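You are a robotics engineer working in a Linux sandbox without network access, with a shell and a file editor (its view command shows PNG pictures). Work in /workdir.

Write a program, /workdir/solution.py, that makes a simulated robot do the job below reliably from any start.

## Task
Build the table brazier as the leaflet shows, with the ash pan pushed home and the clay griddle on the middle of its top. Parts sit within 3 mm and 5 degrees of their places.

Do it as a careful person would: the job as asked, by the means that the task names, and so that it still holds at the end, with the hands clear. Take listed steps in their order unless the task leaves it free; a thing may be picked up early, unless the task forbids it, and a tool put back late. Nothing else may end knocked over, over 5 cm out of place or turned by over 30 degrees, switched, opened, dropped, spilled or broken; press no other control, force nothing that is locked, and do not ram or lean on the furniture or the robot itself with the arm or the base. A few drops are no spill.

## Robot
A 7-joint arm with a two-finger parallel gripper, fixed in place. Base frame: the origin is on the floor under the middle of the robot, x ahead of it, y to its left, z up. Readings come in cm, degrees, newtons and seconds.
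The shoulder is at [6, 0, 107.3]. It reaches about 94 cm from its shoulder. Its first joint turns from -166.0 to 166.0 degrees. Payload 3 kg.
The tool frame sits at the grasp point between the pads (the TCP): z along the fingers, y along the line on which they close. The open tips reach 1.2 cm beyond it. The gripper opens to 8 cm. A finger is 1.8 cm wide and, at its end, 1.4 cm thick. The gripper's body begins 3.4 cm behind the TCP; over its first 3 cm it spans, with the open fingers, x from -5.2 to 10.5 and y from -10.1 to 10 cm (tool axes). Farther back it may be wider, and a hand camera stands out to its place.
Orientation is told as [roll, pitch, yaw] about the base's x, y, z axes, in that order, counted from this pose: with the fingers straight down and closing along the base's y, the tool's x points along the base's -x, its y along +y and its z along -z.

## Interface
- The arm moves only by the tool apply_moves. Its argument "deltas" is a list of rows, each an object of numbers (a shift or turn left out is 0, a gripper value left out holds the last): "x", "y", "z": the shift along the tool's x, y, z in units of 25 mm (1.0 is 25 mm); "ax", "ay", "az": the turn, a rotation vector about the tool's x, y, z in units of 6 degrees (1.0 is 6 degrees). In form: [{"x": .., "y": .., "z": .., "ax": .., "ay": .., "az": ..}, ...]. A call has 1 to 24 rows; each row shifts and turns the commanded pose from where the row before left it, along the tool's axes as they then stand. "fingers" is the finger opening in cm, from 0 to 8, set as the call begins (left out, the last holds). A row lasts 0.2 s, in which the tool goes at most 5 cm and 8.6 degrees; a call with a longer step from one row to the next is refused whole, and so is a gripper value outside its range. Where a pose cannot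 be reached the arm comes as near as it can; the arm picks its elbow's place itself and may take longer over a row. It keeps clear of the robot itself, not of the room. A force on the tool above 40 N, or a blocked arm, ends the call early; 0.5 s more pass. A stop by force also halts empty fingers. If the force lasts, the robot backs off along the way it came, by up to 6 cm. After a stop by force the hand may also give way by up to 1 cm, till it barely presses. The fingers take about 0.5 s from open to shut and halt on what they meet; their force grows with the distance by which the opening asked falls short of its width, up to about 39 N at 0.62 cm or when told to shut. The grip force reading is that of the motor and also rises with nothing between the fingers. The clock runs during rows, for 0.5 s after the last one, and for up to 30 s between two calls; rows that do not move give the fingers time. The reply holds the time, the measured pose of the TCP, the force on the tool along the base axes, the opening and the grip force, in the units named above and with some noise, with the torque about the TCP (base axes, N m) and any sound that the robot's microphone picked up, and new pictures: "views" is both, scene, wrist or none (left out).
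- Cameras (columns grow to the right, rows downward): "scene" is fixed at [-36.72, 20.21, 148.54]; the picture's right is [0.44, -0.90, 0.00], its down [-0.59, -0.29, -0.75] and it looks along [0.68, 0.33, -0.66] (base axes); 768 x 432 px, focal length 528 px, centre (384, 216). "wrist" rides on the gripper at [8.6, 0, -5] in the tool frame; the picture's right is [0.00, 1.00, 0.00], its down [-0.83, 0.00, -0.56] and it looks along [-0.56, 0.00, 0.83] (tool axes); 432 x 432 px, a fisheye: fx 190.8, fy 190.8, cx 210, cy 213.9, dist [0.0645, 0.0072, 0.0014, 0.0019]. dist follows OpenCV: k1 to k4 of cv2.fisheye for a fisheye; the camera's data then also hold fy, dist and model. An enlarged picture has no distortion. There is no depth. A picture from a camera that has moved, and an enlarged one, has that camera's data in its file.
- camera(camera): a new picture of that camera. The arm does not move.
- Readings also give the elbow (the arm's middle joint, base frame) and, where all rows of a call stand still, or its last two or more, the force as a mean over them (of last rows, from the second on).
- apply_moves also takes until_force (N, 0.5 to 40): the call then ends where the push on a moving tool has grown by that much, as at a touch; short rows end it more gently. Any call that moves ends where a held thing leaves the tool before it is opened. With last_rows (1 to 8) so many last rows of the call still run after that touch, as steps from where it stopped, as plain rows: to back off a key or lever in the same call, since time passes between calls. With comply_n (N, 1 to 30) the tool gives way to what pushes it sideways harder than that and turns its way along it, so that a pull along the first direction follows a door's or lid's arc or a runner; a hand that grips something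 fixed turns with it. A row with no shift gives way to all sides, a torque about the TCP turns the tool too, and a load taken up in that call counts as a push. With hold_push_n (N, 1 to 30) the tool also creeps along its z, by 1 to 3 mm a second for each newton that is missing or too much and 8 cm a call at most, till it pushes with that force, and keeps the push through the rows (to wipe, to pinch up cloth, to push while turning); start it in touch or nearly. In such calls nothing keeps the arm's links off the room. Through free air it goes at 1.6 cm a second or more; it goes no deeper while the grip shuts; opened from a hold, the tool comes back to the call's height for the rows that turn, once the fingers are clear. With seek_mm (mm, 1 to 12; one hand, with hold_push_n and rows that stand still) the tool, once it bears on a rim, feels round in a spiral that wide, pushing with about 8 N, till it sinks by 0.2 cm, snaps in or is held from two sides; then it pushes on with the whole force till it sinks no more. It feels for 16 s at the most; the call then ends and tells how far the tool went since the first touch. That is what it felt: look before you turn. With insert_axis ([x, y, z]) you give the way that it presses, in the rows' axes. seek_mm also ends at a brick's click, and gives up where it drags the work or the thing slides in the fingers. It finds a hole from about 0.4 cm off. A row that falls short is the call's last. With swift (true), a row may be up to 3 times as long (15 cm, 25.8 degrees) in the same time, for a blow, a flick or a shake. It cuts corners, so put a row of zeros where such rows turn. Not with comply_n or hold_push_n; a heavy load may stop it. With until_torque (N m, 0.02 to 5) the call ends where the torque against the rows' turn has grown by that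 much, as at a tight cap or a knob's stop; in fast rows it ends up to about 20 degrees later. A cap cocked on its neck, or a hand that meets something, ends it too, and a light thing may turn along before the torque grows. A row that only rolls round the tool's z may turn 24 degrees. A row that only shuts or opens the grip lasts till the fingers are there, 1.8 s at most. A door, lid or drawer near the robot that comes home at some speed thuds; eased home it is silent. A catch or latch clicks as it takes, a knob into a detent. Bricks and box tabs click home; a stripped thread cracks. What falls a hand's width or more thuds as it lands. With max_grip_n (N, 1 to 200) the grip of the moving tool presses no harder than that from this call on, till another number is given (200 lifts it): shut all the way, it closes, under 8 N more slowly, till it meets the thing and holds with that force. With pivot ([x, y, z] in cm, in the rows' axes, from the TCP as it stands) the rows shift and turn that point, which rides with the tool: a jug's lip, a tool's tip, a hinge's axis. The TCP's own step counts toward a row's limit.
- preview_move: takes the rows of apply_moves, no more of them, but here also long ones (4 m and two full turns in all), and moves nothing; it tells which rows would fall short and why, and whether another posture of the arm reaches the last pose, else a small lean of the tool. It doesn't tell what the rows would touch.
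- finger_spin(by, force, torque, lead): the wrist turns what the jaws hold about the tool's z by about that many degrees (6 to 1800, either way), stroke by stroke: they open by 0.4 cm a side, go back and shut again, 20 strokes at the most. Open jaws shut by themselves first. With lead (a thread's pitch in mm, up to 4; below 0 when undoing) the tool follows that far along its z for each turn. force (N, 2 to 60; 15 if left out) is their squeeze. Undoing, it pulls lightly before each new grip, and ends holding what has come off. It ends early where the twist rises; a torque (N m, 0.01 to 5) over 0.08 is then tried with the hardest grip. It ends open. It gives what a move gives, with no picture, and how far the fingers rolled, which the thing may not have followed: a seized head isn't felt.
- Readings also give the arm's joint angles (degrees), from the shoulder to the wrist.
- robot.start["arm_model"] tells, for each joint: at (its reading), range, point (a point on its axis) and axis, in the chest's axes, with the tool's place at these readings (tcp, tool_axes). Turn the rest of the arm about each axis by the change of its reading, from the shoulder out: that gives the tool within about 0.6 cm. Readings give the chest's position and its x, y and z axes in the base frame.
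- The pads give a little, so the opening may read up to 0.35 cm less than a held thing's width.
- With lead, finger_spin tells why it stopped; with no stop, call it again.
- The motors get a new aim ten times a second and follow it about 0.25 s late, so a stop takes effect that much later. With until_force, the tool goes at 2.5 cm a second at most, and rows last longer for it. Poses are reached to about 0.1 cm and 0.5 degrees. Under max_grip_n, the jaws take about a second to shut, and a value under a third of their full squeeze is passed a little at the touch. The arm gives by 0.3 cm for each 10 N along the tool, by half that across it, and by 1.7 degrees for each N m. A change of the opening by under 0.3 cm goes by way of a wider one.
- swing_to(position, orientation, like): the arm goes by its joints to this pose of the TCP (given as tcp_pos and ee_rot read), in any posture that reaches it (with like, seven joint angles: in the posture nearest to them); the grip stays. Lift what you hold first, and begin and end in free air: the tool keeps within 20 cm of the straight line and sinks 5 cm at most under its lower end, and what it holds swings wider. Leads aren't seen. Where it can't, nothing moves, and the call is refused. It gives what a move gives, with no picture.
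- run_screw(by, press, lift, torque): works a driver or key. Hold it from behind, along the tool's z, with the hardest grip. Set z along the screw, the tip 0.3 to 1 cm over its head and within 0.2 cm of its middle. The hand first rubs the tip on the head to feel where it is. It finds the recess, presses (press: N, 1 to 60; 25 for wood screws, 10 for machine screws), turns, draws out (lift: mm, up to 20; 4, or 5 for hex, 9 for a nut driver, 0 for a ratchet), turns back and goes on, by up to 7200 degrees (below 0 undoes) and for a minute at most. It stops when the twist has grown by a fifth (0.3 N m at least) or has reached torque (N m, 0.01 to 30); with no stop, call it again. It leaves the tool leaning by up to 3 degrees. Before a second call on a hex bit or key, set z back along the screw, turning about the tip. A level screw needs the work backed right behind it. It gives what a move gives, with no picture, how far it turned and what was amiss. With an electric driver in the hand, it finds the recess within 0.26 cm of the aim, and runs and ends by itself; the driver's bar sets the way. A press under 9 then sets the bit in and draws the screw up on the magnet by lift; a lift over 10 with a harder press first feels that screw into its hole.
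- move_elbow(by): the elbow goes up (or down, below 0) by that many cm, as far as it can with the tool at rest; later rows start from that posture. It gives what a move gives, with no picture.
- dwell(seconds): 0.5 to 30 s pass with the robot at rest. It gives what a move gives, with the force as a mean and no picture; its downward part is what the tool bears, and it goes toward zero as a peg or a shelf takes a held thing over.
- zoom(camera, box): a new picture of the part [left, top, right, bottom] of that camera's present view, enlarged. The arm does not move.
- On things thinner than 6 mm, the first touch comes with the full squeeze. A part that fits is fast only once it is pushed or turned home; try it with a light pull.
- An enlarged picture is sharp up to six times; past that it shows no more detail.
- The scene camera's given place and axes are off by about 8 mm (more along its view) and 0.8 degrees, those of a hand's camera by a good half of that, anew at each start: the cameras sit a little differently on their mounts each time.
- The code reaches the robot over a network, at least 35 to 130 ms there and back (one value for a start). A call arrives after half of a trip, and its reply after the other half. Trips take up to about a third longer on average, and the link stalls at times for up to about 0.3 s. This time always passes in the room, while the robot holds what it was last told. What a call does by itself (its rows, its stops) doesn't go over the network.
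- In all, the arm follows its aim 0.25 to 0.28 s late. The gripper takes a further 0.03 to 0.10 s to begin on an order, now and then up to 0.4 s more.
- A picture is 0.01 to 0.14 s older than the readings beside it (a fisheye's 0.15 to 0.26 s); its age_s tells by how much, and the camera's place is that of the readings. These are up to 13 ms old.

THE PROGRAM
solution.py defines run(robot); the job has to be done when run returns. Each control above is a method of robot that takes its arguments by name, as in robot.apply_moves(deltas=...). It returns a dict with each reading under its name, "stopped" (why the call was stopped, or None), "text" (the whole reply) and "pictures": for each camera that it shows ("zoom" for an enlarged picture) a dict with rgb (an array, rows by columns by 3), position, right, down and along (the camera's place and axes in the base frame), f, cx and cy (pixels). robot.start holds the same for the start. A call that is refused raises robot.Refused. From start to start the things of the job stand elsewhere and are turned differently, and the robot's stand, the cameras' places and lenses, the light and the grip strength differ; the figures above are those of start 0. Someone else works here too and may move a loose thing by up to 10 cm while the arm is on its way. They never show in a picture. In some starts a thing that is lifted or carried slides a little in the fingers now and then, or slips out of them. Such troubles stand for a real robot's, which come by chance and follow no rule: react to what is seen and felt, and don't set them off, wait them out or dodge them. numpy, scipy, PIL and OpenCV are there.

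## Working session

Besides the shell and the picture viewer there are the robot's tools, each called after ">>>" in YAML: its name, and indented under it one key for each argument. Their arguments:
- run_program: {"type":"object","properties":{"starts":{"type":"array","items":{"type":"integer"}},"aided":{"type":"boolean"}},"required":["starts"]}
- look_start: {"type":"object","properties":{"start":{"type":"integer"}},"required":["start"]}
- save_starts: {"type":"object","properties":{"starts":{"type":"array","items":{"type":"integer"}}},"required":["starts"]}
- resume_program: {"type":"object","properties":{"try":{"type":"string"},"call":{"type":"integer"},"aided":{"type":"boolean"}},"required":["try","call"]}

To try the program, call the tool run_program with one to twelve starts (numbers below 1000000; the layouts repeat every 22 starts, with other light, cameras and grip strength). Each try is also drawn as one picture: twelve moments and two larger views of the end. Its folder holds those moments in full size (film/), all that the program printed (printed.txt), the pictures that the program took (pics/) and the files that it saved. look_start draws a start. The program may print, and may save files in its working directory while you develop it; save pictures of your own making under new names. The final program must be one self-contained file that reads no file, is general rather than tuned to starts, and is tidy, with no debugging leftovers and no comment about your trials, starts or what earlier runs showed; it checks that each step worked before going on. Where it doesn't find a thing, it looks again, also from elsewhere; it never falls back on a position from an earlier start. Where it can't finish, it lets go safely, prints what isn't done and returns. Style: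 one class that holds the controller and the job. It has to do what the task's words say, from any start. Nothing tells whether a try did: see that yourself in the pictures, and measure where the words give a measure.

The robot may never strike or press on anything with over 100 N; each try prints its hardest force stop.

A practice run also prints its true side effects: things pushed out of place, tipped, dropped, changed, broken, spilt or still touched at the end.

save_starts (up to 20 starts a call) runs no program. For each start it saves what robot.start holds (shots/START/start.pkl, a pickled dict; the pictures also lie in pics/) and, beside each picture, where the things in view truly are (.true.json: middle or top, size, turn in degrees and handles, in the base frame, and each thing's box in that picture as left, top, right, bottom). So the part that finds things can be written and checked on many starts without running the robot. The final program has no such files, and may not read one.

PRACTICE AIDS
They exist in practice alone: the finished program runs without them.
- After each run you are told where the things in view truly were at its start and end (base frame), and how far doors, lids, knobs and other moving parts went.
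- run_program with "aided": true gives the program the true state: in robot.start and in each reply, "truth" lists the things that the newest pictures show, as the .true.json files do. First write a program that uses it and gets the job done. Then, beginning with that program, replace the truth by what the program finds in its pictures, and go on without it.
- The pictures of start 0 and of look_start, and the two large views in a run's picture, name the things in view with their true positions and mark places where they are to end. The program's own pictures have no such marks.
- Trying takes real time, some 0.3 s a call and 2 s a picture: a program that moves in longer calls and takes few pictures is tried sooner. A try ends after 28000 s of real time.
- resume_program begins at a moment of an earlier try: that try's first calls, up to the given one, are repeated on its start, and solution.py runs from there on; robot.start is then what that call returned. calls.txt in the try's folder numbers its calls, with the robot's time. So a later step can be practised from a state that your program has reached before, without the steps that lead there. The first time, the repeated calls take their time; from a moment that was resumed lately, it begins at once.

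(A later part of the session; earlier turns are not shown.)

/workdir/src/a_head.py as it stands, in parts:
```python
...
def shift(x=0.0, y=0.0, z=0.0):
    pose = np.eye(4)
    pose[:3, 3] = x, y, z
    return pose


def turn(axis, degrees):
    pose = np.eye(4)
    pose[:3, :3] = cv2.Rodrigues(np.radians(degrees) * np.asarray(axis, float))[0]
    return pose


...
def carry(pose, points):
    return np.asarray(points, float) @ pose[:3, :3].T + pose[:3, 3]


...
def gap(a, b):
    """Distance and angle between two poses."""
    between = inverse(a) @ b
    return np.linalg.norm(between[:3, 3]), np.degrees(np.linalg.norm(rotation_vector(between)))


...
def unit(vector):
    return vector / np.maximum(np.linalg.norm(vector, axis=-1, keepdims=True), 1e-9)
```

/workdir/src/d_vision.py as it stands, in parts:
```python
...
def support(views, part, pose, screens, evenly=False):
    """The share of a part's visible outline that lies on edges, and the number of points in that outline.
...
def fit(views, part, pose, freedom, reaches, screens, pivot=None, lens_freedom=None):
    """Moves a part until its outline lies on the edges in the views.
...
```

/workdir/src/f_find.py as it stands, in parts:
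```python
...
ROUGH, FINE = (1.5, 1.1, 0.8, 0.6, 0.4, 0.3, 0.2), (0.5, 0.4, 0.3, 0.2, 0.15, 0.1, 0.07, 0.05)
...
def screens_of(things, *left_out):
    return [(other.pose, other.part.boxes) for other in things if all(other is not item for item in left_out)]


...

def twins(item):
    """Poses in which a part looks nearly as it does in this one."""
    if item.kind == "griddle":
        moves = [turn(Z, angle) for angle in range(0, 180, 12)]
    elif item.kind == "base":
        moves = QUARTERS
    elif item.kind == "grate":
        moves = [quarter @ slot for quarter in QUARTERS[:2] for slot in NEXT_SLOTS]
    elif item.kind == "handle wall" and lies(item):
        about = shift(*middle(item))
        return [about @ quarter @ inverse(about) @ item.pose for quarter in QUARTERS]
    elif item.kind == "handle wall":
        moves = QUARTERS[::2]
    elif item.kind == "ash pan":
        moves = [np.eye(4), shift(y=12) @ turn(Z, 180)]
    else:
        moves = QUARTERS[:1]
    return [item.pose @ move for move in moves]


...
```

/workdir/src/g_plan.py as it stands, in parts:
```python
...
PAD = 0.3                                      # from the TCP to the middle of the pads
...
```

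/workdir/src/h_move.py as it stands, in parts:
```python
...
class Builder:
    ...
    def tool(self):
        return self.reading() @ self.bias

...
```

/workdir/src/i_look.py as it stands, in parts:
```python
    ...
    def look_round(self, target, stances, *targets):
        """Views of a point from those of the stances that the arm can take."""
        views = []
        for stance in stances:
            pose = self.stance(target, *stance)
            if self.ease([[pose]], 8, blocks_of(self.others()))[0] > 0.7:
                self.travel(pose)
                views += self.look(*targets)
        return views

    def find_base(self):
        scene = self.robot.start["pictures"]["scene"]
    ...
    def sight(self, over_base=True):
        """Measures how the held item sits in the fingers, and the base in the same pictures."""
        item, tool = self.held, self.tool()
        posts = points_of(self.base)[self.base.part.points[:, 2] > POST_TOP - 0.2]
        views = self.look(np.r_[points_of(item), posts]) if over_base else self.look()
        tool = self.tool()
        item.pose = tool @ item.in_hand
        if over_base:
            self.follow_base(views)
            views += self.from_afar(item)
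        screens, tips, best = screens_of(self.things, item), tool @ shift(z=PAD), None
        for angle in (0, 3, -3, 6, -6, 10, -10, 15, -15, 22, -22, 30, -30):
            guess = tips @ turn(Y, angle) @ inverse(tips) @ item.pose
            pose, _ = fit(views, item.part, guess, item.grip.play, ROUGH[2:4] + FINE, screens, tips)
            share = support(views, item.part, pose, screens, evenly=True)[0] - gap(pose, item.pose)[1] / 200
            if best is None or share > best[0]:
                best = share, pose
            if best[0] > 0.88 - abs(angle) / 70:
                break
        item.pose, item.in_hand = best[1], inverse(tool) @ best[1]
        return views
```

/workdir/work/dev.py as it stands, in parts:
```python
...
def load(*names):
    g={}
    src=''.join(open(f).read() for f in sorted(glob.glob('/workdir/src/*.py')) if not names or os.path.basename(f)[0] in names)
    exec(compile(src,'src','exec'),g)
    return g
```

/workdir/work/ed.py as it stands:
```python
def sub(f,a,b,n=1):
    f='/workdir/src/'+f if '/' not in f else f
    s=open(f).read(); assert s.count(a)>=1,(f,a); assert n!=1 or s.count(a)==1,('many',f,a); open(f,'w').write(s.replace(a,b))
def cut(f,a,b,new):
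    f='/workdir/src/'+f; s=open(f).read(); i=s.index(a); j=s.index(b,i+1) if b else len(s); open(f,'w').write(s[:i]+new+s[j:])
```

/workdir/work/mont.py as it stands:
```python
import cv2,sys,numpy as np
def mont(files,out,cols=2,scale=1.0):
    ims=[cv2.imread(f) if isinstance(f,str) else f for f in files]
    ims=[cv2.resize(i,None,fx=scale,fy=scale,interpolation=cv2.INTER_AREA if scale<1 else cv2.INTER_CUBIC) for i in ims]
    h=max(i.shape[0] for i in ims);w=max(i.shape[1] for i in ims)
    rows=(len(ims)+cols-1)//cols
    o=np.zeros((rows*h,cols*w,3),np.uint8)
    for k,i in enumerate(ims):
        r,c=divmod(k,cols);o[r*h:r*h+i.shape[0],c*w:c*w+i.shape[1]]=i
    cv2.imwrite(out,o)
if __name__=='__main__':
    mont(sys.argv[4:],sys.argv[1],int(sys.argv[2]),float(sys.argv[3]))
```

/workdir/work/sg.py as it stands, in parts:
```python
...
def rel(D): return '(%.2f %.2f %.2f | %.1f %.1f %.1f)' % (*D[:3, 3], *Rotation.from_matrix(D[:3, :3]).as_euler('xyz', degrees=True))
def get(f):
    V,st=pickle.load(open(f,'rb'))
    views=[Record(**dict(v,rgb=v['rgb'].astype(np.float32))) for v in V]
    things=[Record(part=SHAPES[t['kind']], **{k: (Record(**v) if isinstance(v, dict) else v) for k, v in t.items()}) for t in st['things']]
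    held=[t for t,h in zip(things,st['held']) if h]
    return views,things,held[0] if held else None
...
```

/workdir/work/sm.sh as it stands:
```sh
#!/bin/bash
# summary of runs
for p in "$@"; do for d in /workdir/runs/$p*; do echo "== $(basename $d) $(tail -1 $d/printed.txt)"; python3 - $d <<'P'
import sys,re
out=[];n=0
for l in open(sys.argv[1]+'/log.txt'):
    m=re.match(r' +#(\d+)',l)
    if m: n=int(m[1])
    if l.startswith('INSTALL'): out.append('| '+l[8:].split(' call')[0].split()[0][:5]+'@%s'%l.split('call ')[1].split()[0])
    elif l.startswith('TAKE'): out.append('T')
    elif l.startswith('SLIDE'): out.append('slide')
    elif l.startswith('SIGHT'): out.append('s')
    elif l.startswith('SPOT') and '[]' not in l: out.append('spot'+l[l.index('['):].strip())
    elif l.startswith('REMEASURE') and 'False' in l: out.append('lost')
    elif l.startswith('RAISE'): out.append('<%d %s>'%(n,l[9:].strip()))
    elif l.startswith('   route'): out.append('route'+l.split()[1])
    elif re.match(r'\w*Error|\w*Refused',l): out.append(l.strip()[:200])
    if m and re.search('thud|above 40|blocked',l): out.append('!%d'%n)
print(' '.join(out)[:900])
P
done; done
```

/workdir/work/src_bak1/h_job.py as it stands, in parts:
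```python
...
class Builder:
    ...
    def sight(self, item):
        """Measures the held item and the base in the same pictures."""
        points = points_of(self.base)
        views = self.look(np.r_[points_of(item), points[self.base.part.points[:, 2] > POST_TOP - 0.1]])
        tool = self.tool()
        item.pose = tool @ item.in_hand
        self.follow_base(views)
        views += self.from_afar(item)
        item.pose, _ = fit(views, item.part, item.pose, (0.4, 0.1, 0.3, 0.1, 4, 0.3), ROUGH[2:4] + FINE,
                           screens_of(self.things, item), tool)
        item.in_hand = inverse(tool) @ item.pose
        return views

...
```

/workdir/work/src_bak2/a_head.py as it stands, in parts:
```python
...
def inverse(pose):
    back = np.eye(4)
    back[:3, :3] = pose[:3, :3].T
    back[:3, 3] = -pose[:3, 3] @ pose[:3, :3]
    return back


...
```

>>> run_program:
  starts: [0,1,2,3,5,7]
  aided: true

```text
start 0: the program ran to its end; ended at 571 s after 284 calls; force stops 0; side effects: none; picture: runs/029_start0/film.png
truly, at the start (base frame, cm): pierced wall middle [43.0, 47.6, 79.3], turned -9.0 degrees; handle wall middle [43.5, 50.8, 79.3], turned -9.0 degrees; handle wall middle [36.1, 67.9, 75.5], turned -96.0 degrees; draught wall middle [42.5, 44.3, 79.3], turned -9.0 degrees; ash pan middle [60.7, 46.4, 75.7], turned -4.0 degrees; fire grate middle [57.2, 72.0, 75.5], turned 166.0 degrees; pot frame middle [1.0, 67.5, 75.0], turned 0.0 degrees; clay griddle middle [2.8, 48.9, 75.5], turned 21.0 degrees; wall rack middle [43.5, 50.3, 75.1], turned -9.0 degrees; brazier base middle [23.5, 54.1, 79.9], turned 0.0 degrees
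truly, at the end (base frame, cm): handle wall middle [16.7, 55.5, 80.3], turned 90.0 degrees; draught wall middle [23.5, 49.0, 80.3], turned 0.0 degrees; ash pan middle [23.6, 53.5, 77.5], turned 0.0 degrees; fire grate middle [23.5, 55.5, 81.1], turned -180.0 degrees; pot frame middle [23.5, 55.5, 85.9], turned 0.0 degrees; clay griddle middle [23.5, 55.6, 88.5], turned -1.0 degrees; brazier base middle [23.5, 54.2, 79.9], turned 0.0 degrees; wall rack middle [43.4, 50.3, 75.1], turned -9.0 degrees; brazier leaflet middle [26.5, 85.4, 87.3], turned 0.0 degrees
calls 284 t 571.1 real 569 cpu 93

start 1: the program ran to its end; ended at 367 s after 195 calls; force stops 0; side effects: none; picture: runs/029_start1/film.png
truly, at the start (base frame, cm): pierced wall middle [51.4, 36.1, 79.3], turned -3.0 degrees; handle wall middle [48.0, 56.4, 75.5], turned -115.0 degrees; handle wall middle [51.7, 43.9, 79.3], turned -3.0 degrees; draught wall middle [51.2, 32.7, 79.3], turned -3.0 degrees; ash pan middle [69.6, 36.3, 75.7], turned -6.0 degrees; fire grate middle [67.2, 59.0, 75.5], turned 82.0 degrees; pot frame middle [5.7, 60.2, 75.0], turned -90.0 degrees; clay griddle middle [13.0, 39.0, 75.5], turned 20.0 degrees
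truly, at the end (base frame, cm): pierced wall middle [33.4, 52.2, 80.3], turned 0.0 degrees; handle wall middle [26.8, 45.6, 80.3], turned 90.0 degrees; handle wall middle [40.2, 45.5, 80.3], turned -90.0 degrees; draught wall middle [50.1, 34.4, 76.3], turned -10.0 degrees; ash pan middle [69.6, 36.3, 75.7], turned -6.0 degrees; fire grate middle [67.2, 59.0, 75.5], turned 82.0 degrees; pot frame middle [5.7, 60.2, 75.0], turned -90.0 degrees; clay griddle middle [13.0, 39.0, 75.5], turned 20.0 degrees; wall rack middle [51.5, 39.0, 75.1], turned -3.0 degrees; brazier base middle [33.5, 44.1, 79.9], turned 0.0 degrees
the draught wall slipped out of the fingers
the draught wall is not where it was
the draught wall is nowhere to be seen
Not done: draught wall, ash pan, grate, pot frame, griddle
calls 195 t 367.0 real 399 cpu 77

start 2: the program ran to its end; ended at 331 s after 169 calls; force stops 0; side effects: none; picture: runs/029_start2/film.png
truly, at the start (base frame, cm): pierced wall middle [47.3, 40.8, 79.3], turned -4.0 degrees; handle wall middle [44.5, 59.5, 75.5], turned -52.0 degrees; handle wall middle [47.9, 48.6, 79.3], turned -4.0 degrees; draught wall middle [47.0, 37.5, 79.3], turned -4.0 degrees; ash pan middle [63.4, 40.8, 75.7], turned 173.0 degrees; fire grate middle [62.5, 63.8, 75.5], turned 102.0 degrees; pot frame middle [6.0, 62.5, 75.0], turned 0.0 degrees; clay griddle middle [4.9, 42.5, 75.5], turned 106.0 degrees; brazier base middle [28.5, 49.1, 79.9], turned 0.0 degrees; wall rack middle [47.5, 43.6, 75.1], turned -4.0 degrees
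truly, at the end (base frame, cm): pierced wall middle [28.4, 57.2, 80.3], turned 0.0 degrees; handle wall middle [21.7, 50.6, 80.3], turned 90.0 degrees; handle wall middle [35.3, 50.5, 80.3], turned -90.0 degrees; draught wall middle [25.9, 38.1, 75.5], turned 61.0 degrees; ash pan middle [63.4, 40.8, 75.7], turned 173.0 degrees; fire grate middle [62.5, 63.8, 75.5], turned 102.0 degrees; pot frame middle [6.0, 62.5, 75.0], turned 0.0 degrees; clay griddle middle [4.9, 42.5, 75.5], turned 106.0 degrees; wall rack middle [47.5, 43.7, 75.1], turned -4.0 degrees; brazier base middle [28.5, 49.1, 79.9], turned 0.0 degrees
the draught wall slipped out of the fingers
the draught wall is not where it was
the draught wall is nowhere to be seen
Not done: draught wall, ash pan, grate, pot frame, griddle
calls 169 t 331.1 real 376 cpu 75

start 3: the program ran to its end; ended at 560 s after 290 calls; force stops 0; side effects: none; picture: runs/029_start3/film.png
truly, at the start (base frame, cm): pierced wall middle [42.1, 42.0, 79.3], turned -4.0 degrees; handle wall middle [42.4, 45.3, 79.3], turned -4.0 degrees; handle wall middle [39.5, 57.3, 75.6], turned -15.0 degrees; draught wall middle [41.9, 38.7, 79.3], turned -4.0 degrees; ash pan middle [59.0, 42.3, 75.7], turned -17.0 degrees; fire grate middle [56.9, 64.8, 75.5], turned -16.0 degrees; pot frame middle [1.0, 62.5, 75.0], turned 0.0 degrees; clay griddle middle [3.0, 44.0, 75.5], turned 20.0 degrees; wall rack middle [42.3, 44.8, 75.1], turned -4.0 degrees; brazier base middle [23.5, 49.1, 79.9], turned 0.0 degrees
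truly, at the end (base frame, cm): handle wall middle [16.8, 50.4, 80.3], turned 90.0 degrees; draught wall middle [23.6, 44.0, 80.3], turned 0.0 degrees; ash pan middle [23.5, 48.4, 77.5], turned 0.0 degrees; fire grate middle [23.5, 50.6, 81.1], turned 0.0 degrees; pot frame middle [23.4, 50.4, 85.9], turned 0.0 degrees; clay griddle middle [23.5, 50.4, 88.5], turned -1.0 degrees; brazier base middle [23.5, 49.1, 79.9], turned 0.0 degrees; wall rack middle [42.4, 44.6, 75.1], turned -4.0 degrees; brazier leaflet middle [26.5, 80.4, 87.3], turned 0.0 degrees
the handle wall slipped out of the fingers
solution.py:1572: UserWarning: Gimbal lock detected. Setting third angle to zero since it is not possible to uniquely determine all angles.
  ctx = before(self, *a, **k) if before else None
calls 290 t 559.4 real 589 cpu 96

start 5: the program ran to its end; ended at 719 s after 360 calls; force stops 0; side effects: none; picture: runs/029_start5/film.png
truly, at the start (base frame, cm): pierced wall middle [58.8, 4.4, 79.3], turned -44.0 degrees; handle wall middle [61.1, 6.7, 79.3], turned -44.0 degrees; handle wall middle [72.8, 18.9, 75.5], turned -99.0 degrees; draught wall middle [56.5, 2.0, 79.3], turned -44.0 degrees; ash pan middle [74.0, -3.1, 75.7], turned -36.0 degrees; fire grate middle [87.8, 8.8, 75.5], turned 143.0 degrees; pot frame middle [44.9, 50.6, 75.0], turned -45.0 degrees; clay griddle middle [33.2, 36.1, 75.5], turned -25.0 degrees; brazier base middle [51.4, 25.2, 79.9], turned -45.0 degrees; wall rack middle [60.8, 6.4, 75.1], turned -44.0 degrees
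truly, at the end (base frame, cm): handle wall middle [57.1, 21.4, 80.3], turned -136.0 degrees; handle wall middle [47.5, 31.0, 80.3], turned 45.0 degrees; draught wall middle [47.7, 21.6, 80.3], turned -45.0 degrees; ash pan middle [50.9, 24.7, 77.5], turned -45.0 degrees; fire grate middle [52.3, 26.2, 81.1], turned 135.0 degrees; pot frame middle [52.3, 26.1, 85.9], turned -45.0 degrees; clay griddle middle [52.3, 26.2, 88.5], turned -46.0 degrees; brazier base middle [51.4, 25.2, 79.9], turned -45.0 degrees; brazier leaflet middle [75.6, 45.2, 87.3], turned -45.0 degrees; wall rack middle [60.7, 6.4, 75.1], turned -43.0 degrees
the grate slipped out of the fingers
the grate is no longer where it was
the griddle slipped out of the fingers
calls 360 t 718.3 real 698 cpu 124

start 7: the program ran to its end; ended at 234 s after 109 calls; force stops 0; side effects: none; picture: runs/029_start7/film.png
truly, at the start (base frame, cm): pierced wall middle [48.1, 34.1, 79.3], turned -2.0 degrees; handle wall middle [45.5, 57.2, 75.5], turned -50.0 degrees; handle wall middle [48.3, 41.9, 79.3], turned -2.0 degrees; draught wall middle [48.0, 30.8, 79.3], turned -2.0 degrees; ash pan middle [63.4, 39.7, 75.7], turned -1.0 degrees; fire grate middle [62.6, 58.2, 75.5], turned 82.0 degrees; pot frame middle [6.0, 57.5, 75.0], turned 0.0 degrees; clay griddle middle [8.0, 39.0, 75.5], turned 20.0 degrees; hinge fork middle [-15.7, 37.5, 76.8], turned 0.0 degrees; ring bracket middle [-16.1, 47.6, 75.7], turned 4.0 degrees; column sleeve middle [-25.0, 38.5, 77.7], turned 0.0 degrees; brazier base middle [28.5, 44.1, 79.9], turned 0.0 degrees; hinge pin middle [-35.0, 35.7, 74.9], turned 0.0 degrees
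truly, at the end (base frame, cm): pierced wall middle [28.8, 52.1, 80.3], turned 0.0 degrees; handle wall middle [17.1, 54.6, 75.9], turned 89.0 degrees; handle wall middle [35.4, 45.5, 80.3], turned -91.0 degrees; draught wall middle [48.0, 30.7, 79.3], turned -2.0 degrees; ash pan middle [63.4, 39.7, 75.7], turned -1.0 degrees; fire grate middle [62.6, 58.2, 75.5], turned 82.0 degrees; pot frame middle [5.2, 57.6, 75.0], turned -1.0 degrees; clay griddle middle [8.0, 39.0, 75.5], turned 20.0 degrees; brazier base middle [28.6, 44.2, 79.9], turned -1.0 degrees; brazier leaflet middle [31.5, 75.4, 87.3], turned 0.0 degrees; ring bracket middle [-16.1, 47.6, 75.7], turned 4.0 degrees; wall rack middle [48.2, 36.9, 75.1], turned -2.0 degrees; hinge fork middle [-15.7, 37.5, 76.8], turned 0.0 degrees
the handle wall does not come to rest where it should
e {item.kind} slipped out of the fingers")
RuntimeError: the handle wall slipped out of the fingers

calls 109 t 234.4 real 297 cpu 59
```

```bash
cd /workdir/work; ./sm.sh 029 03
```

```text
== 029_start0 calls 284 t 571.1 real 569 cpu 93
| pierc@20 T s | handl@43 T s | handl@69 slide T s s | draug@107 T s | ash@134 T s s | grate@170 slide slide T s s s | pot@228 T s s | gridd@258 T s s
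== 029_start1 calls 195 t 367.0 real 399 cpu 77
| pierc@20 T s | handl@43 T s s s s | handl@103 slide T s s s | draug@147 T <159 travel the draught wall slipped out of the fingers> lost lost lost lost <171 locate the draught wall is not where it was> spot['draught wall'] spot['draught wall'] spot['draught wall']
== 029_start2 calls 169 t 331.1 real 376 cpu 75
| pierc@20 T s s | handl@50 T s | handl@75 slide T s s | draug@116 T s <133 glide the draught wall slipped out of the fingers> lost lost lost lost <145 locate the draught wall is not where it was> spot['draught wall'] spot['draught wall'] spot['draught wall']
== 029_start3 calls 290 t 559.4 real 589 cpu 96
| pierc@20 T s | handl@45 T s | handl@69 slide T s <94 travel the handle wall slipped out of the fingers> T s s s | draug@135 T s | ash@161 T s s | grate@197 slide T s s | pot@236 T s s | gridd@264 T s s
== 029_start5 calls 360 t 718.3 real 698 cpu 124
spot['ash pan'] spot['ash pan'] | pierc@36 T s | handl@60 T s s | handl@89 T s s | draug@118 T s s | ash@150 T s s | grate@187 slide T s <210 travel the grate slipped out of the fingers> T lost <221 take the grate is no longer where it was> slide slide slide T s s | pot@288 T s s | gridd@316 T s <328 travel the griddle slipped out of the fingers> T s s
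== 029_start7 calls 109 t 234.4 real 297 cpu 59
| pierc@20 T s | handl@45 T s | handl@69 slide T s s <107 sink the handle wall does not come to rest where it should> <109 travel the handle wall slipped out of the fingers> RuntimeError: the handle wall does not come to rest where it should RuntimeError: the handle wall slipped out of the fingers
== 03* tail: cannot open '/workdir/runs/03*/printed.txt' for reading: No such file or directory
Traceback (most recent call last):
  File "<stdin>", line 3, in <module>
FileNotFoundError: [Errno 2] No such file or directory: '/workdir/runs/03*/log.txt'
```

```bash
cd /workdir; f(){ echo "== $1"; grep -B$3 -A1 -E "#$2 " runs/029_start$1/log.txt | grep -v '^      @' | sed 's/ q \[[^]]*\]//; s/apply//; s/base ([^)]*)//' | cut -c1-290; }; f 1 159 5; f 2 133 8; f 3 94 2; f 5 210 2; f 5 328 2
```

```text
== 1
   #155 t286.4 3 {'until_force': 6} (17.64 -12.45 11.77 | 0.5 -0.0 -2.4) F [0.6, -0.4, -1.0] T [0.03, -0.02, 0.03] w 1.71 0.1 q   
   #156 t288.4 7 {'until_force': 5} (17.79 -12.48 9.23 | 0.5 -0.0 -2.4) F [-0.2, 0.5, 0.5] T [0.01, 0.01, -0.01] w 1.71 0.0  
   #157 t290.0 4 {'fingers': 0.0} (17.79 -12.51 9.26 | 0.3 -0.0 -2.3) F [0.17, -1.09, 0.43] T [-0.12, 0.01, 0.03] w 0.23 27.1 q   
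   #158 t292.1 7 {'until_force': 15} (17.79 -12.49 12.24 | 0.6 -0.0 -2.4) F [-0.4, 0.4, -1.3] T [-0.02, 0.03, 0.02] w 0.23 26.6  
   #159 t294.1 14 {} (11.81 -14.32 20.59 | 0.5 -0.4 -1.8) F [-1.2, 0.5, 0.2] T [-0.03, 0.03, -0.02] w 0.0 18.7 stopped in row 7: the held thing left the tool; the commanded pose is now the measured one 
RAISE in travel the draught wall slipped out of the fingers
== 2
   #127 t255.2 15 {} (-0.05 -6.72 20.39 | -0.5 0.1 0.3) F [-0.6, -1.7, -1.0] T [-0.08, 0.06, 0.07] w 0.18 36.0  
   #128 t256.2 1 {'views': 'wrist'} (-0.04 -6.71 20.41 | -0.5 0.1 0.3) F [-0.31, -1.5, -1.5] T [-0.07, 0.0, 0.08] w 0.18 35.7 q   
   BASE (0.01 -0.05 -0.01 | -0.0 0.0 -0.2) 0.68/1600
SIGHT draught wall  item (0.07 -6.68 12.08 | -0.4 -2.3 0.6) from grip (0.24 -0.04 -0.15 | -0.0 -2.4 -0.1) ['0.65/145', '0.68/145', '0.17/125'] err [0.2 0.5 1.6] tilt 2/6 d020_sight_draught_wall
   #131 t258.4 3 {'until_force': 6} (0.20 -6.58 19.62 | 0.2 2.2 -0.1) F [-1.1, -1.6, -1.1] T [-0.1, 0.02, 0.06] w 0.19 36.0 q   
   #132 t259.2 1 {'until_force': 6} (0.17 -6.72 19.62 | 0.2 2.2 -0.1) F [-0.4, 0.2, -1.7] T [-0.11, 0.03, 0.07] w 0.19 35.7 q   
   #133 t261.9 14 {'until_force': 3} (0.16 -6.71 19.10 | 0.4 2.2 -0.2) F [0.7, -0.4, -0.4] T [0.01, 0.0, -0.02] w 0.01 27.5 stopped in row 11: the held thing left the tool; the commanded pose is now the measured one 
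RAISE in glide the draught wall slipped out of the fingers
== 3
   #93 t201.8 1 {'views': 'wrist'} (19.22 4.68 8.83 | 0.2 2.0 76.7) F [-0.32, -0.02, -2.29] T [-0.01, -0.01, 0.0] w 5.21 30.3 q   
SIGHT handle wall  item (20.07 8.33 2.19 | 41.7 -0.3 -13.3) from grip (0.01 -0.03 0.11 | 0.5 16.2 0.2) ['0.88/207'] err [-0.1 -0.1  0.1] tilt 42/42 d014_sight_handle_wall
   #94 t203.6 24 {} (19.23 4.67 15.51 | 0.2 1.6 76.8) F [0.4, -0.4, 2.6] T [0.06, 0.03, 0.02] w 0.0 23.3 stopped in row 5: the held thing left the tool; the commanded pose is now the measured one 
RAISE in travel the handle wall slipped out of the fingers
== 5
   #209 t416.8 1 {'views': 'wrist'} (36.19 11.70 5.60 | -0.0 4.9 -171.4) F [-0.08, -0.34, -3.68] T [0.0, -0.02, -0.01] w 0.98 38.9 q   
SIGHT grate  item (36.30 11.80 2.92 | -0.1 -0.0 -171.4) from grip (0.05 -0.03 -0.05 | 0.1 -0.0 0.0) ['0.84/390'] err [0. 0. 0.] tilt 0/0 d033_sight_grate
   #210 t419.2 24 {} (35.12 12.05 17.82 | -0.3 5.1 -171.8) F [-0.5, 2.4, 1.0] T [-0.18, -0.02, 0.0] w 0.02 30.6 stopped in row 8: the held thing left the tool; the commanded pose is now the measured one 
RAISE in travel the grate slipped out of the fingers
== 5
   #327 t648.8 1 {'views': 'wrist'} (-27.74 -9.20 5.75 | 0.1 -0.5 -69.8) F [-0.1, -0.01, -2.35] T [0.09, 0.19, -0.03] w 0.99 39.1 q   
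SIGHT griddle  item (-20.51 -6.36 3.14 | -0.0 -0.1 -159.0) from grip (-0.01 0.02 -0.01 | 0.2 0.4 -0.7) ['0.78/143'] err [-0.   0.1  0.1] tilt 0/0 d056_sight_griddle
   #328 t651.6 24 {} (-27.55 -9.29 18.55 | 0.2 0.0 -69.9) F [0.1, 0.5, -0.6] T [-0.05, 0.05, -0.03] w 0.0 30.6 stopped in row 7: the held thing left the tool; the commanded pose is now the measured one 
RAISE in travel the griddle slipped out of the fingers
```

```bash
cd /workdir; grep -A32 -E "#92 " runs/029_start7/log.txt | grep -v '^      @\|views' | sed 's/ q \[[^]]*\]//; s/apply//; s/base ([^)]*)//; s/ T \[[^]]*\]//; s/the force on.*//' | cut -c1-190 | head -22; cd work; python3 mont.py m1.png 3 0.55 ../runs/029_start1/d0{21,22}*.jpg ../runs/029_start2/d021*.jpg 2>&1 | tail -1; ls ../runs/029_start1 | grep jpg | tail -9 | tr '\n' ' '
```

```text
   #92 t203.2 24 {} (-0.75 3.00 23.43 | -18.6 43.4 131.6) F [0.7, 0.1, -2.2] w 5.1 30.5  
   #93 t205.4 8 {} (-6.91 0.02 19.81 | -0.1 55.3 179.0) F [1.1, 0.0, -2.4] w 5.1 30.6  
   BASE (-0.00 -0.03 0.01 | -0.0 -0.0 0.1) 0.67/792
SIGHT handle wall  item (-5.85 -0.12 12.27 | 6.8 0.1 89.9) from grip (0.14 0.13 0.27 | 0.8 -2.2 -0.6) ['0.74/157', '0.73/157', '0.69/232'] err [-0.1 -0.1  0.1] tilt 7/7 d015_sight_handle_wal
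   #97 t208.9 4 {'until_force': 6} (-6.85 0.20 19.01 | 0.1 49.3 179.0) F [-0.9, 0.2, -2.1] w 5.1 30.1 q   
   #98 t211.6 10 {'until_force': 3} (-6.85 0.19 18.25 | 0.1 49.3 179.0) F [-0.5, 0.6, -2.8] w 5.1 30.0  
   #99 t213.9 9 {'until_force': 4} (-8.19 0.25 17.95 | -0.4 58.7 178.6) F [-0.1, -0.2, -2.6] w 5.14 29.9 stopped in row 9: 
   #100 t216.0 21 {'until_force': 6} (-8.19 0.22 15.93 | -0.5 58.7 178.6) F [-1.2, -1.6, 0.3] w 5.14 30.6 stopped in row 7: 
   #101 t217.5 4 {'comply_n': 1.5} (-8.19 0.22 15.93 | -0.4 58.7 178.6) F [-0.12, 0.0, -1.96] w 5.14 30.4 q   
   #102 t218.9 16 {'until_force': 6} (-8.29 0.23 15.04 | -0.4 58.7 178.6) F [-0.9, -1.0, -1.4] w 5.14 30.5 stopped in row 4: 
   #103 t220.4 4 {'comply_n': 1.5} (-8.30 0.23 15.02 | -0.5 58.8 178.6) F [-1.45, -1.41, -2.25] w 5.14 30.3 q   
   #104 t222.1 14 {'until_force': 6} (-8.38 0.25 13.88 | -0.4 58.7 178.6) F [-2.3, -2.3, -0.4] w 5.14 30.2 stopped in row 5: 
   #105 t223.5 4 {'comply_n': 1.5} (-8.38 0.25 13.88 | -0.4 58.7 178.6) F [-2.09, -2.68, -0.91] w 5.14 30.2 q   
   #106 t224.8 11 {'until_force': 6} (-8.38 0.28 13.46 | -0.4 58.7 178.5) F [-2.8, -2.3, -0.8] w 5.14 30.4 stopped in row 3: 
   #107 t226.2 4 {'comply_n': 1.5} (-8.38 0.29 13.46 | -0.4 58.7 178.5) F [-4.48, -2.27, -0.78] w 5.14 30.5 q   
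RAISE in sink the handle wall does not come to rest where it should
   #108 t229.5 13 {'until_force': 15} (-8.25 0.39 19.84 | -0.4 58.7 178.6) F [0.9, -0.7, -1.8] w 5.11 29.3  
   #109 t234.4 24 {} (-10.31 6.90 17.17 | -5.9 -9.1 109.3) F [0.3, -0.2, 0.1] w 0.04 15.0 stopped in row 21: the held thing left the tool; the commanded pose is now the measured one 
RAISE in travel the handle wall slipped out of the fingers
Traceback (most recent call last):
  File "solution.py", line 1501, in install
d021_re_draught_wall.jpg d022_re_draught_wall.jpg d023_re_draught_wall.jpg d024_re_draught_wall.jpg d025_re_draught_wall.jpg d026_re_draught_wall.jpg d027_spot.jpg d028_spot.jpg d029_spot.jpg 
```

```bash
cd /workdir/work; python3 - <<'E'
import glob,cv2,numpy as np,pickle
ims=[]
for r,fs in (('029_start1',('d023','d025')),('029_start2',('d021','d023')),):
    for f in fs:
        V,st=pickle.load(open(glob.glob(f'../runs/{r}/{f}*.pkl')[0],'rb'))
        ims.append(V[-2]['rgb'][...,::-1])
cv2.imwrite('m1.png',np.vstack([np.hstack(ims[:2]),np.hstack(ims[2:])]))
E
grep -E 'TAKE|SIGHT' ../runs/029_start7/log.txt | sed 's/base ([^)]*)//' | cut -c1-200 | tail -3;  grep -h -A3 -E "#92 " ../runs/029_start7/log.txt | head -0; grep -E '^      @' ../runs/029_start7/log.txt | tail -9
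```

```text
TAKE handle wall (0.00 1.72 6.19 | 180.0 58.0 -90.0)
SIGHT handle wall  item (19.18 13.53 2.41 | 51.1 -0.0 -48.5) from grip (0.02 -0.01 0.31 | 0.7 -8.4 -0.5) ['0.80/152'] err [ 0.2  0.2 -0. ] tilt 51/46 d014_sight_handle_wall
SIGHT handle wall  item (-5.85 -0.12 12.27 | 6.8 0.1 89.9) from grip (0.14 0.13 0.27 | 0.8 -2.2 -0.6) ['0.74/157', '0.73/157', '0.69/232'] err [-0.1 -0.1  0.1] tilt 7/7 d015_sight_handle_wall
      @ (6.55 -0.02 1.78 | -0.1 -0.2 -90.2)
      @ (18.52 13.06 1.92 | 42.5 0.6 -49.1)
      @ (-6.60 0.05 11.38 | 12.8 0.1 89.9)
      @ (-6.60 0.04 10.62 | 12.8 0.1 89.9)
      @ (-6.70 0.10 8.44 | 3.4 -0.1 90.0)
      @ (-6.80 0.10 7.55 | 3.4 -0.0 89.9)
      @ (-6.89 0.12 6.39 | 3.4 -0.0 89.9)
      @ (-6.89 0.15 5.97 | 3.4 -0.0 89.8)
      @ (-6.76 0.26 12.35 | 3.4 -0.0 89.9)
```

View /workdir/work/m1.png

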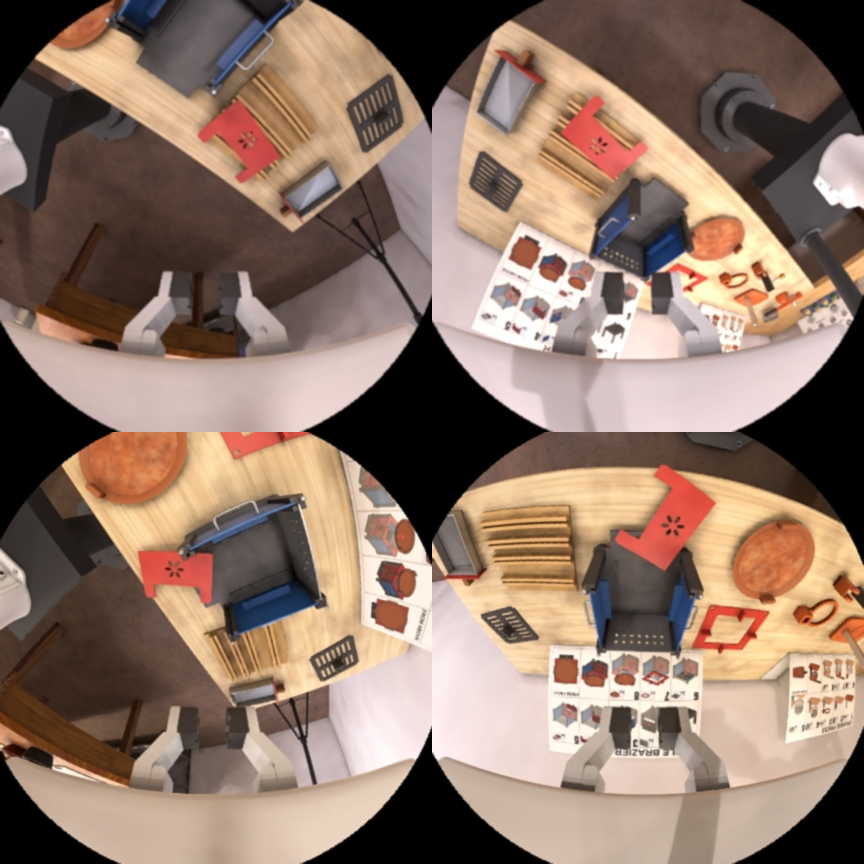

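```bash
cd /workdir/work; python3 - <<'E'
from ed import *
cut('i_look.py','        screens, tips, best = screens_of','\0' and '        return views\n\n    # ---' if False else '        item.pose, item.in_hand = best[1]','''        item.pose = in_fingers(views, item, tool @ shift(z=PAD), screens_of(self.things, item))
''')
sub('i_look.py','''        item.pose, item.in_hand = best[1], inverse(tool) @ best[1]
''','''        item.in_hand = inverse(tool) @ item.pose
''')
sub('f_find.py','def twins(item):','''def in_fingers(views, item, pads, screens):
    """The pose of a held item, which may have turned about the pads or slid down between them."""
    down = unit(pads[:3, :3] @ (pads[2, :3] * (-1, 0, -1)))

    def attempt(guess, reaches):
        pose, _ = fit(views, item.part, guess, item.grip.play, reaches, screens, pads)
        away = np.linalg.norm(carry(pose @ inverse(item.pose), pads[:3, 3]) - pads[:3, 3])
        return support(views, item.part, pose, screens, evenly=True)[0] - gap(pose, item.pose)[1] / 200 - away / 50, pose

    tried = [attempt(item.pose, FINE)]
    if tried[0][0] < 0.85:
        moves = [(0, angle) for angle in (0, 3, -3, 6, -6, 10, -10, 15, -15, 22, -22, 30, -30)]
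        moves += product((0.7, 1.4, 2.1, 2.8), (0, 7, -7, 16, -16))
        guesses = [shift(*slid * down) @ pads @ turn(Y, angle) @ inverse(pads) @ item.pose for slid, angle in moves]
        rough = sorted((attempt(guess, (0.8, 0.5, 0.3, 0.15, 0.08)) for guess in guesses), key=lambda fitted: -fitted[0])
        tried += [attempt(pose, FINE) for _, pose in rough[:3]]
    return max(tried, key=lambda fitted: fitted[0])[1]


def twins(item):''')
E
cat > sg3.py <<'E'
from sg import *
import re
for f in sys.argv[1:]:
    views,things,item=get(f); tool=views[0].hand[0]; old=item.pose
    item.pose=tool@inverse(item.grip.carried); t=time.time()
    screens=screens_of(things,item)
    pose=in_fingers(views,item,tool@shift(z=PAD),screens)
    d=gap(old,pose)
    if d[0]>0.1 or d[1]>0.7: print(f[8:-4],'%.1fs'%(time.time()-t),'old',rel(inverse(tool)@old@item.grip.carried),'%.2f'%support(views,item.part,old,screens,True)[0],'new',rel(inverse(tool)@pose@item.grip.carried),'%.2f'%support(views,item.part,pose,screens,True)[0])
print(len(sys.argv))
E
time python3 sg3.py ../runs/029*/d*sight*.pkl
```

```text
029_start2/d020_sight_draught_wall 1.7s old (0.24 -0.04 -0.15 | -0.0 -2.4 -0.1) 0.51 new (0.20 -0.04 -0.02 | -0.0 -0.6 -0.1) 0.52
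65
real	1m23.744s
user	1m22.400s
sys	0m0.219s
```

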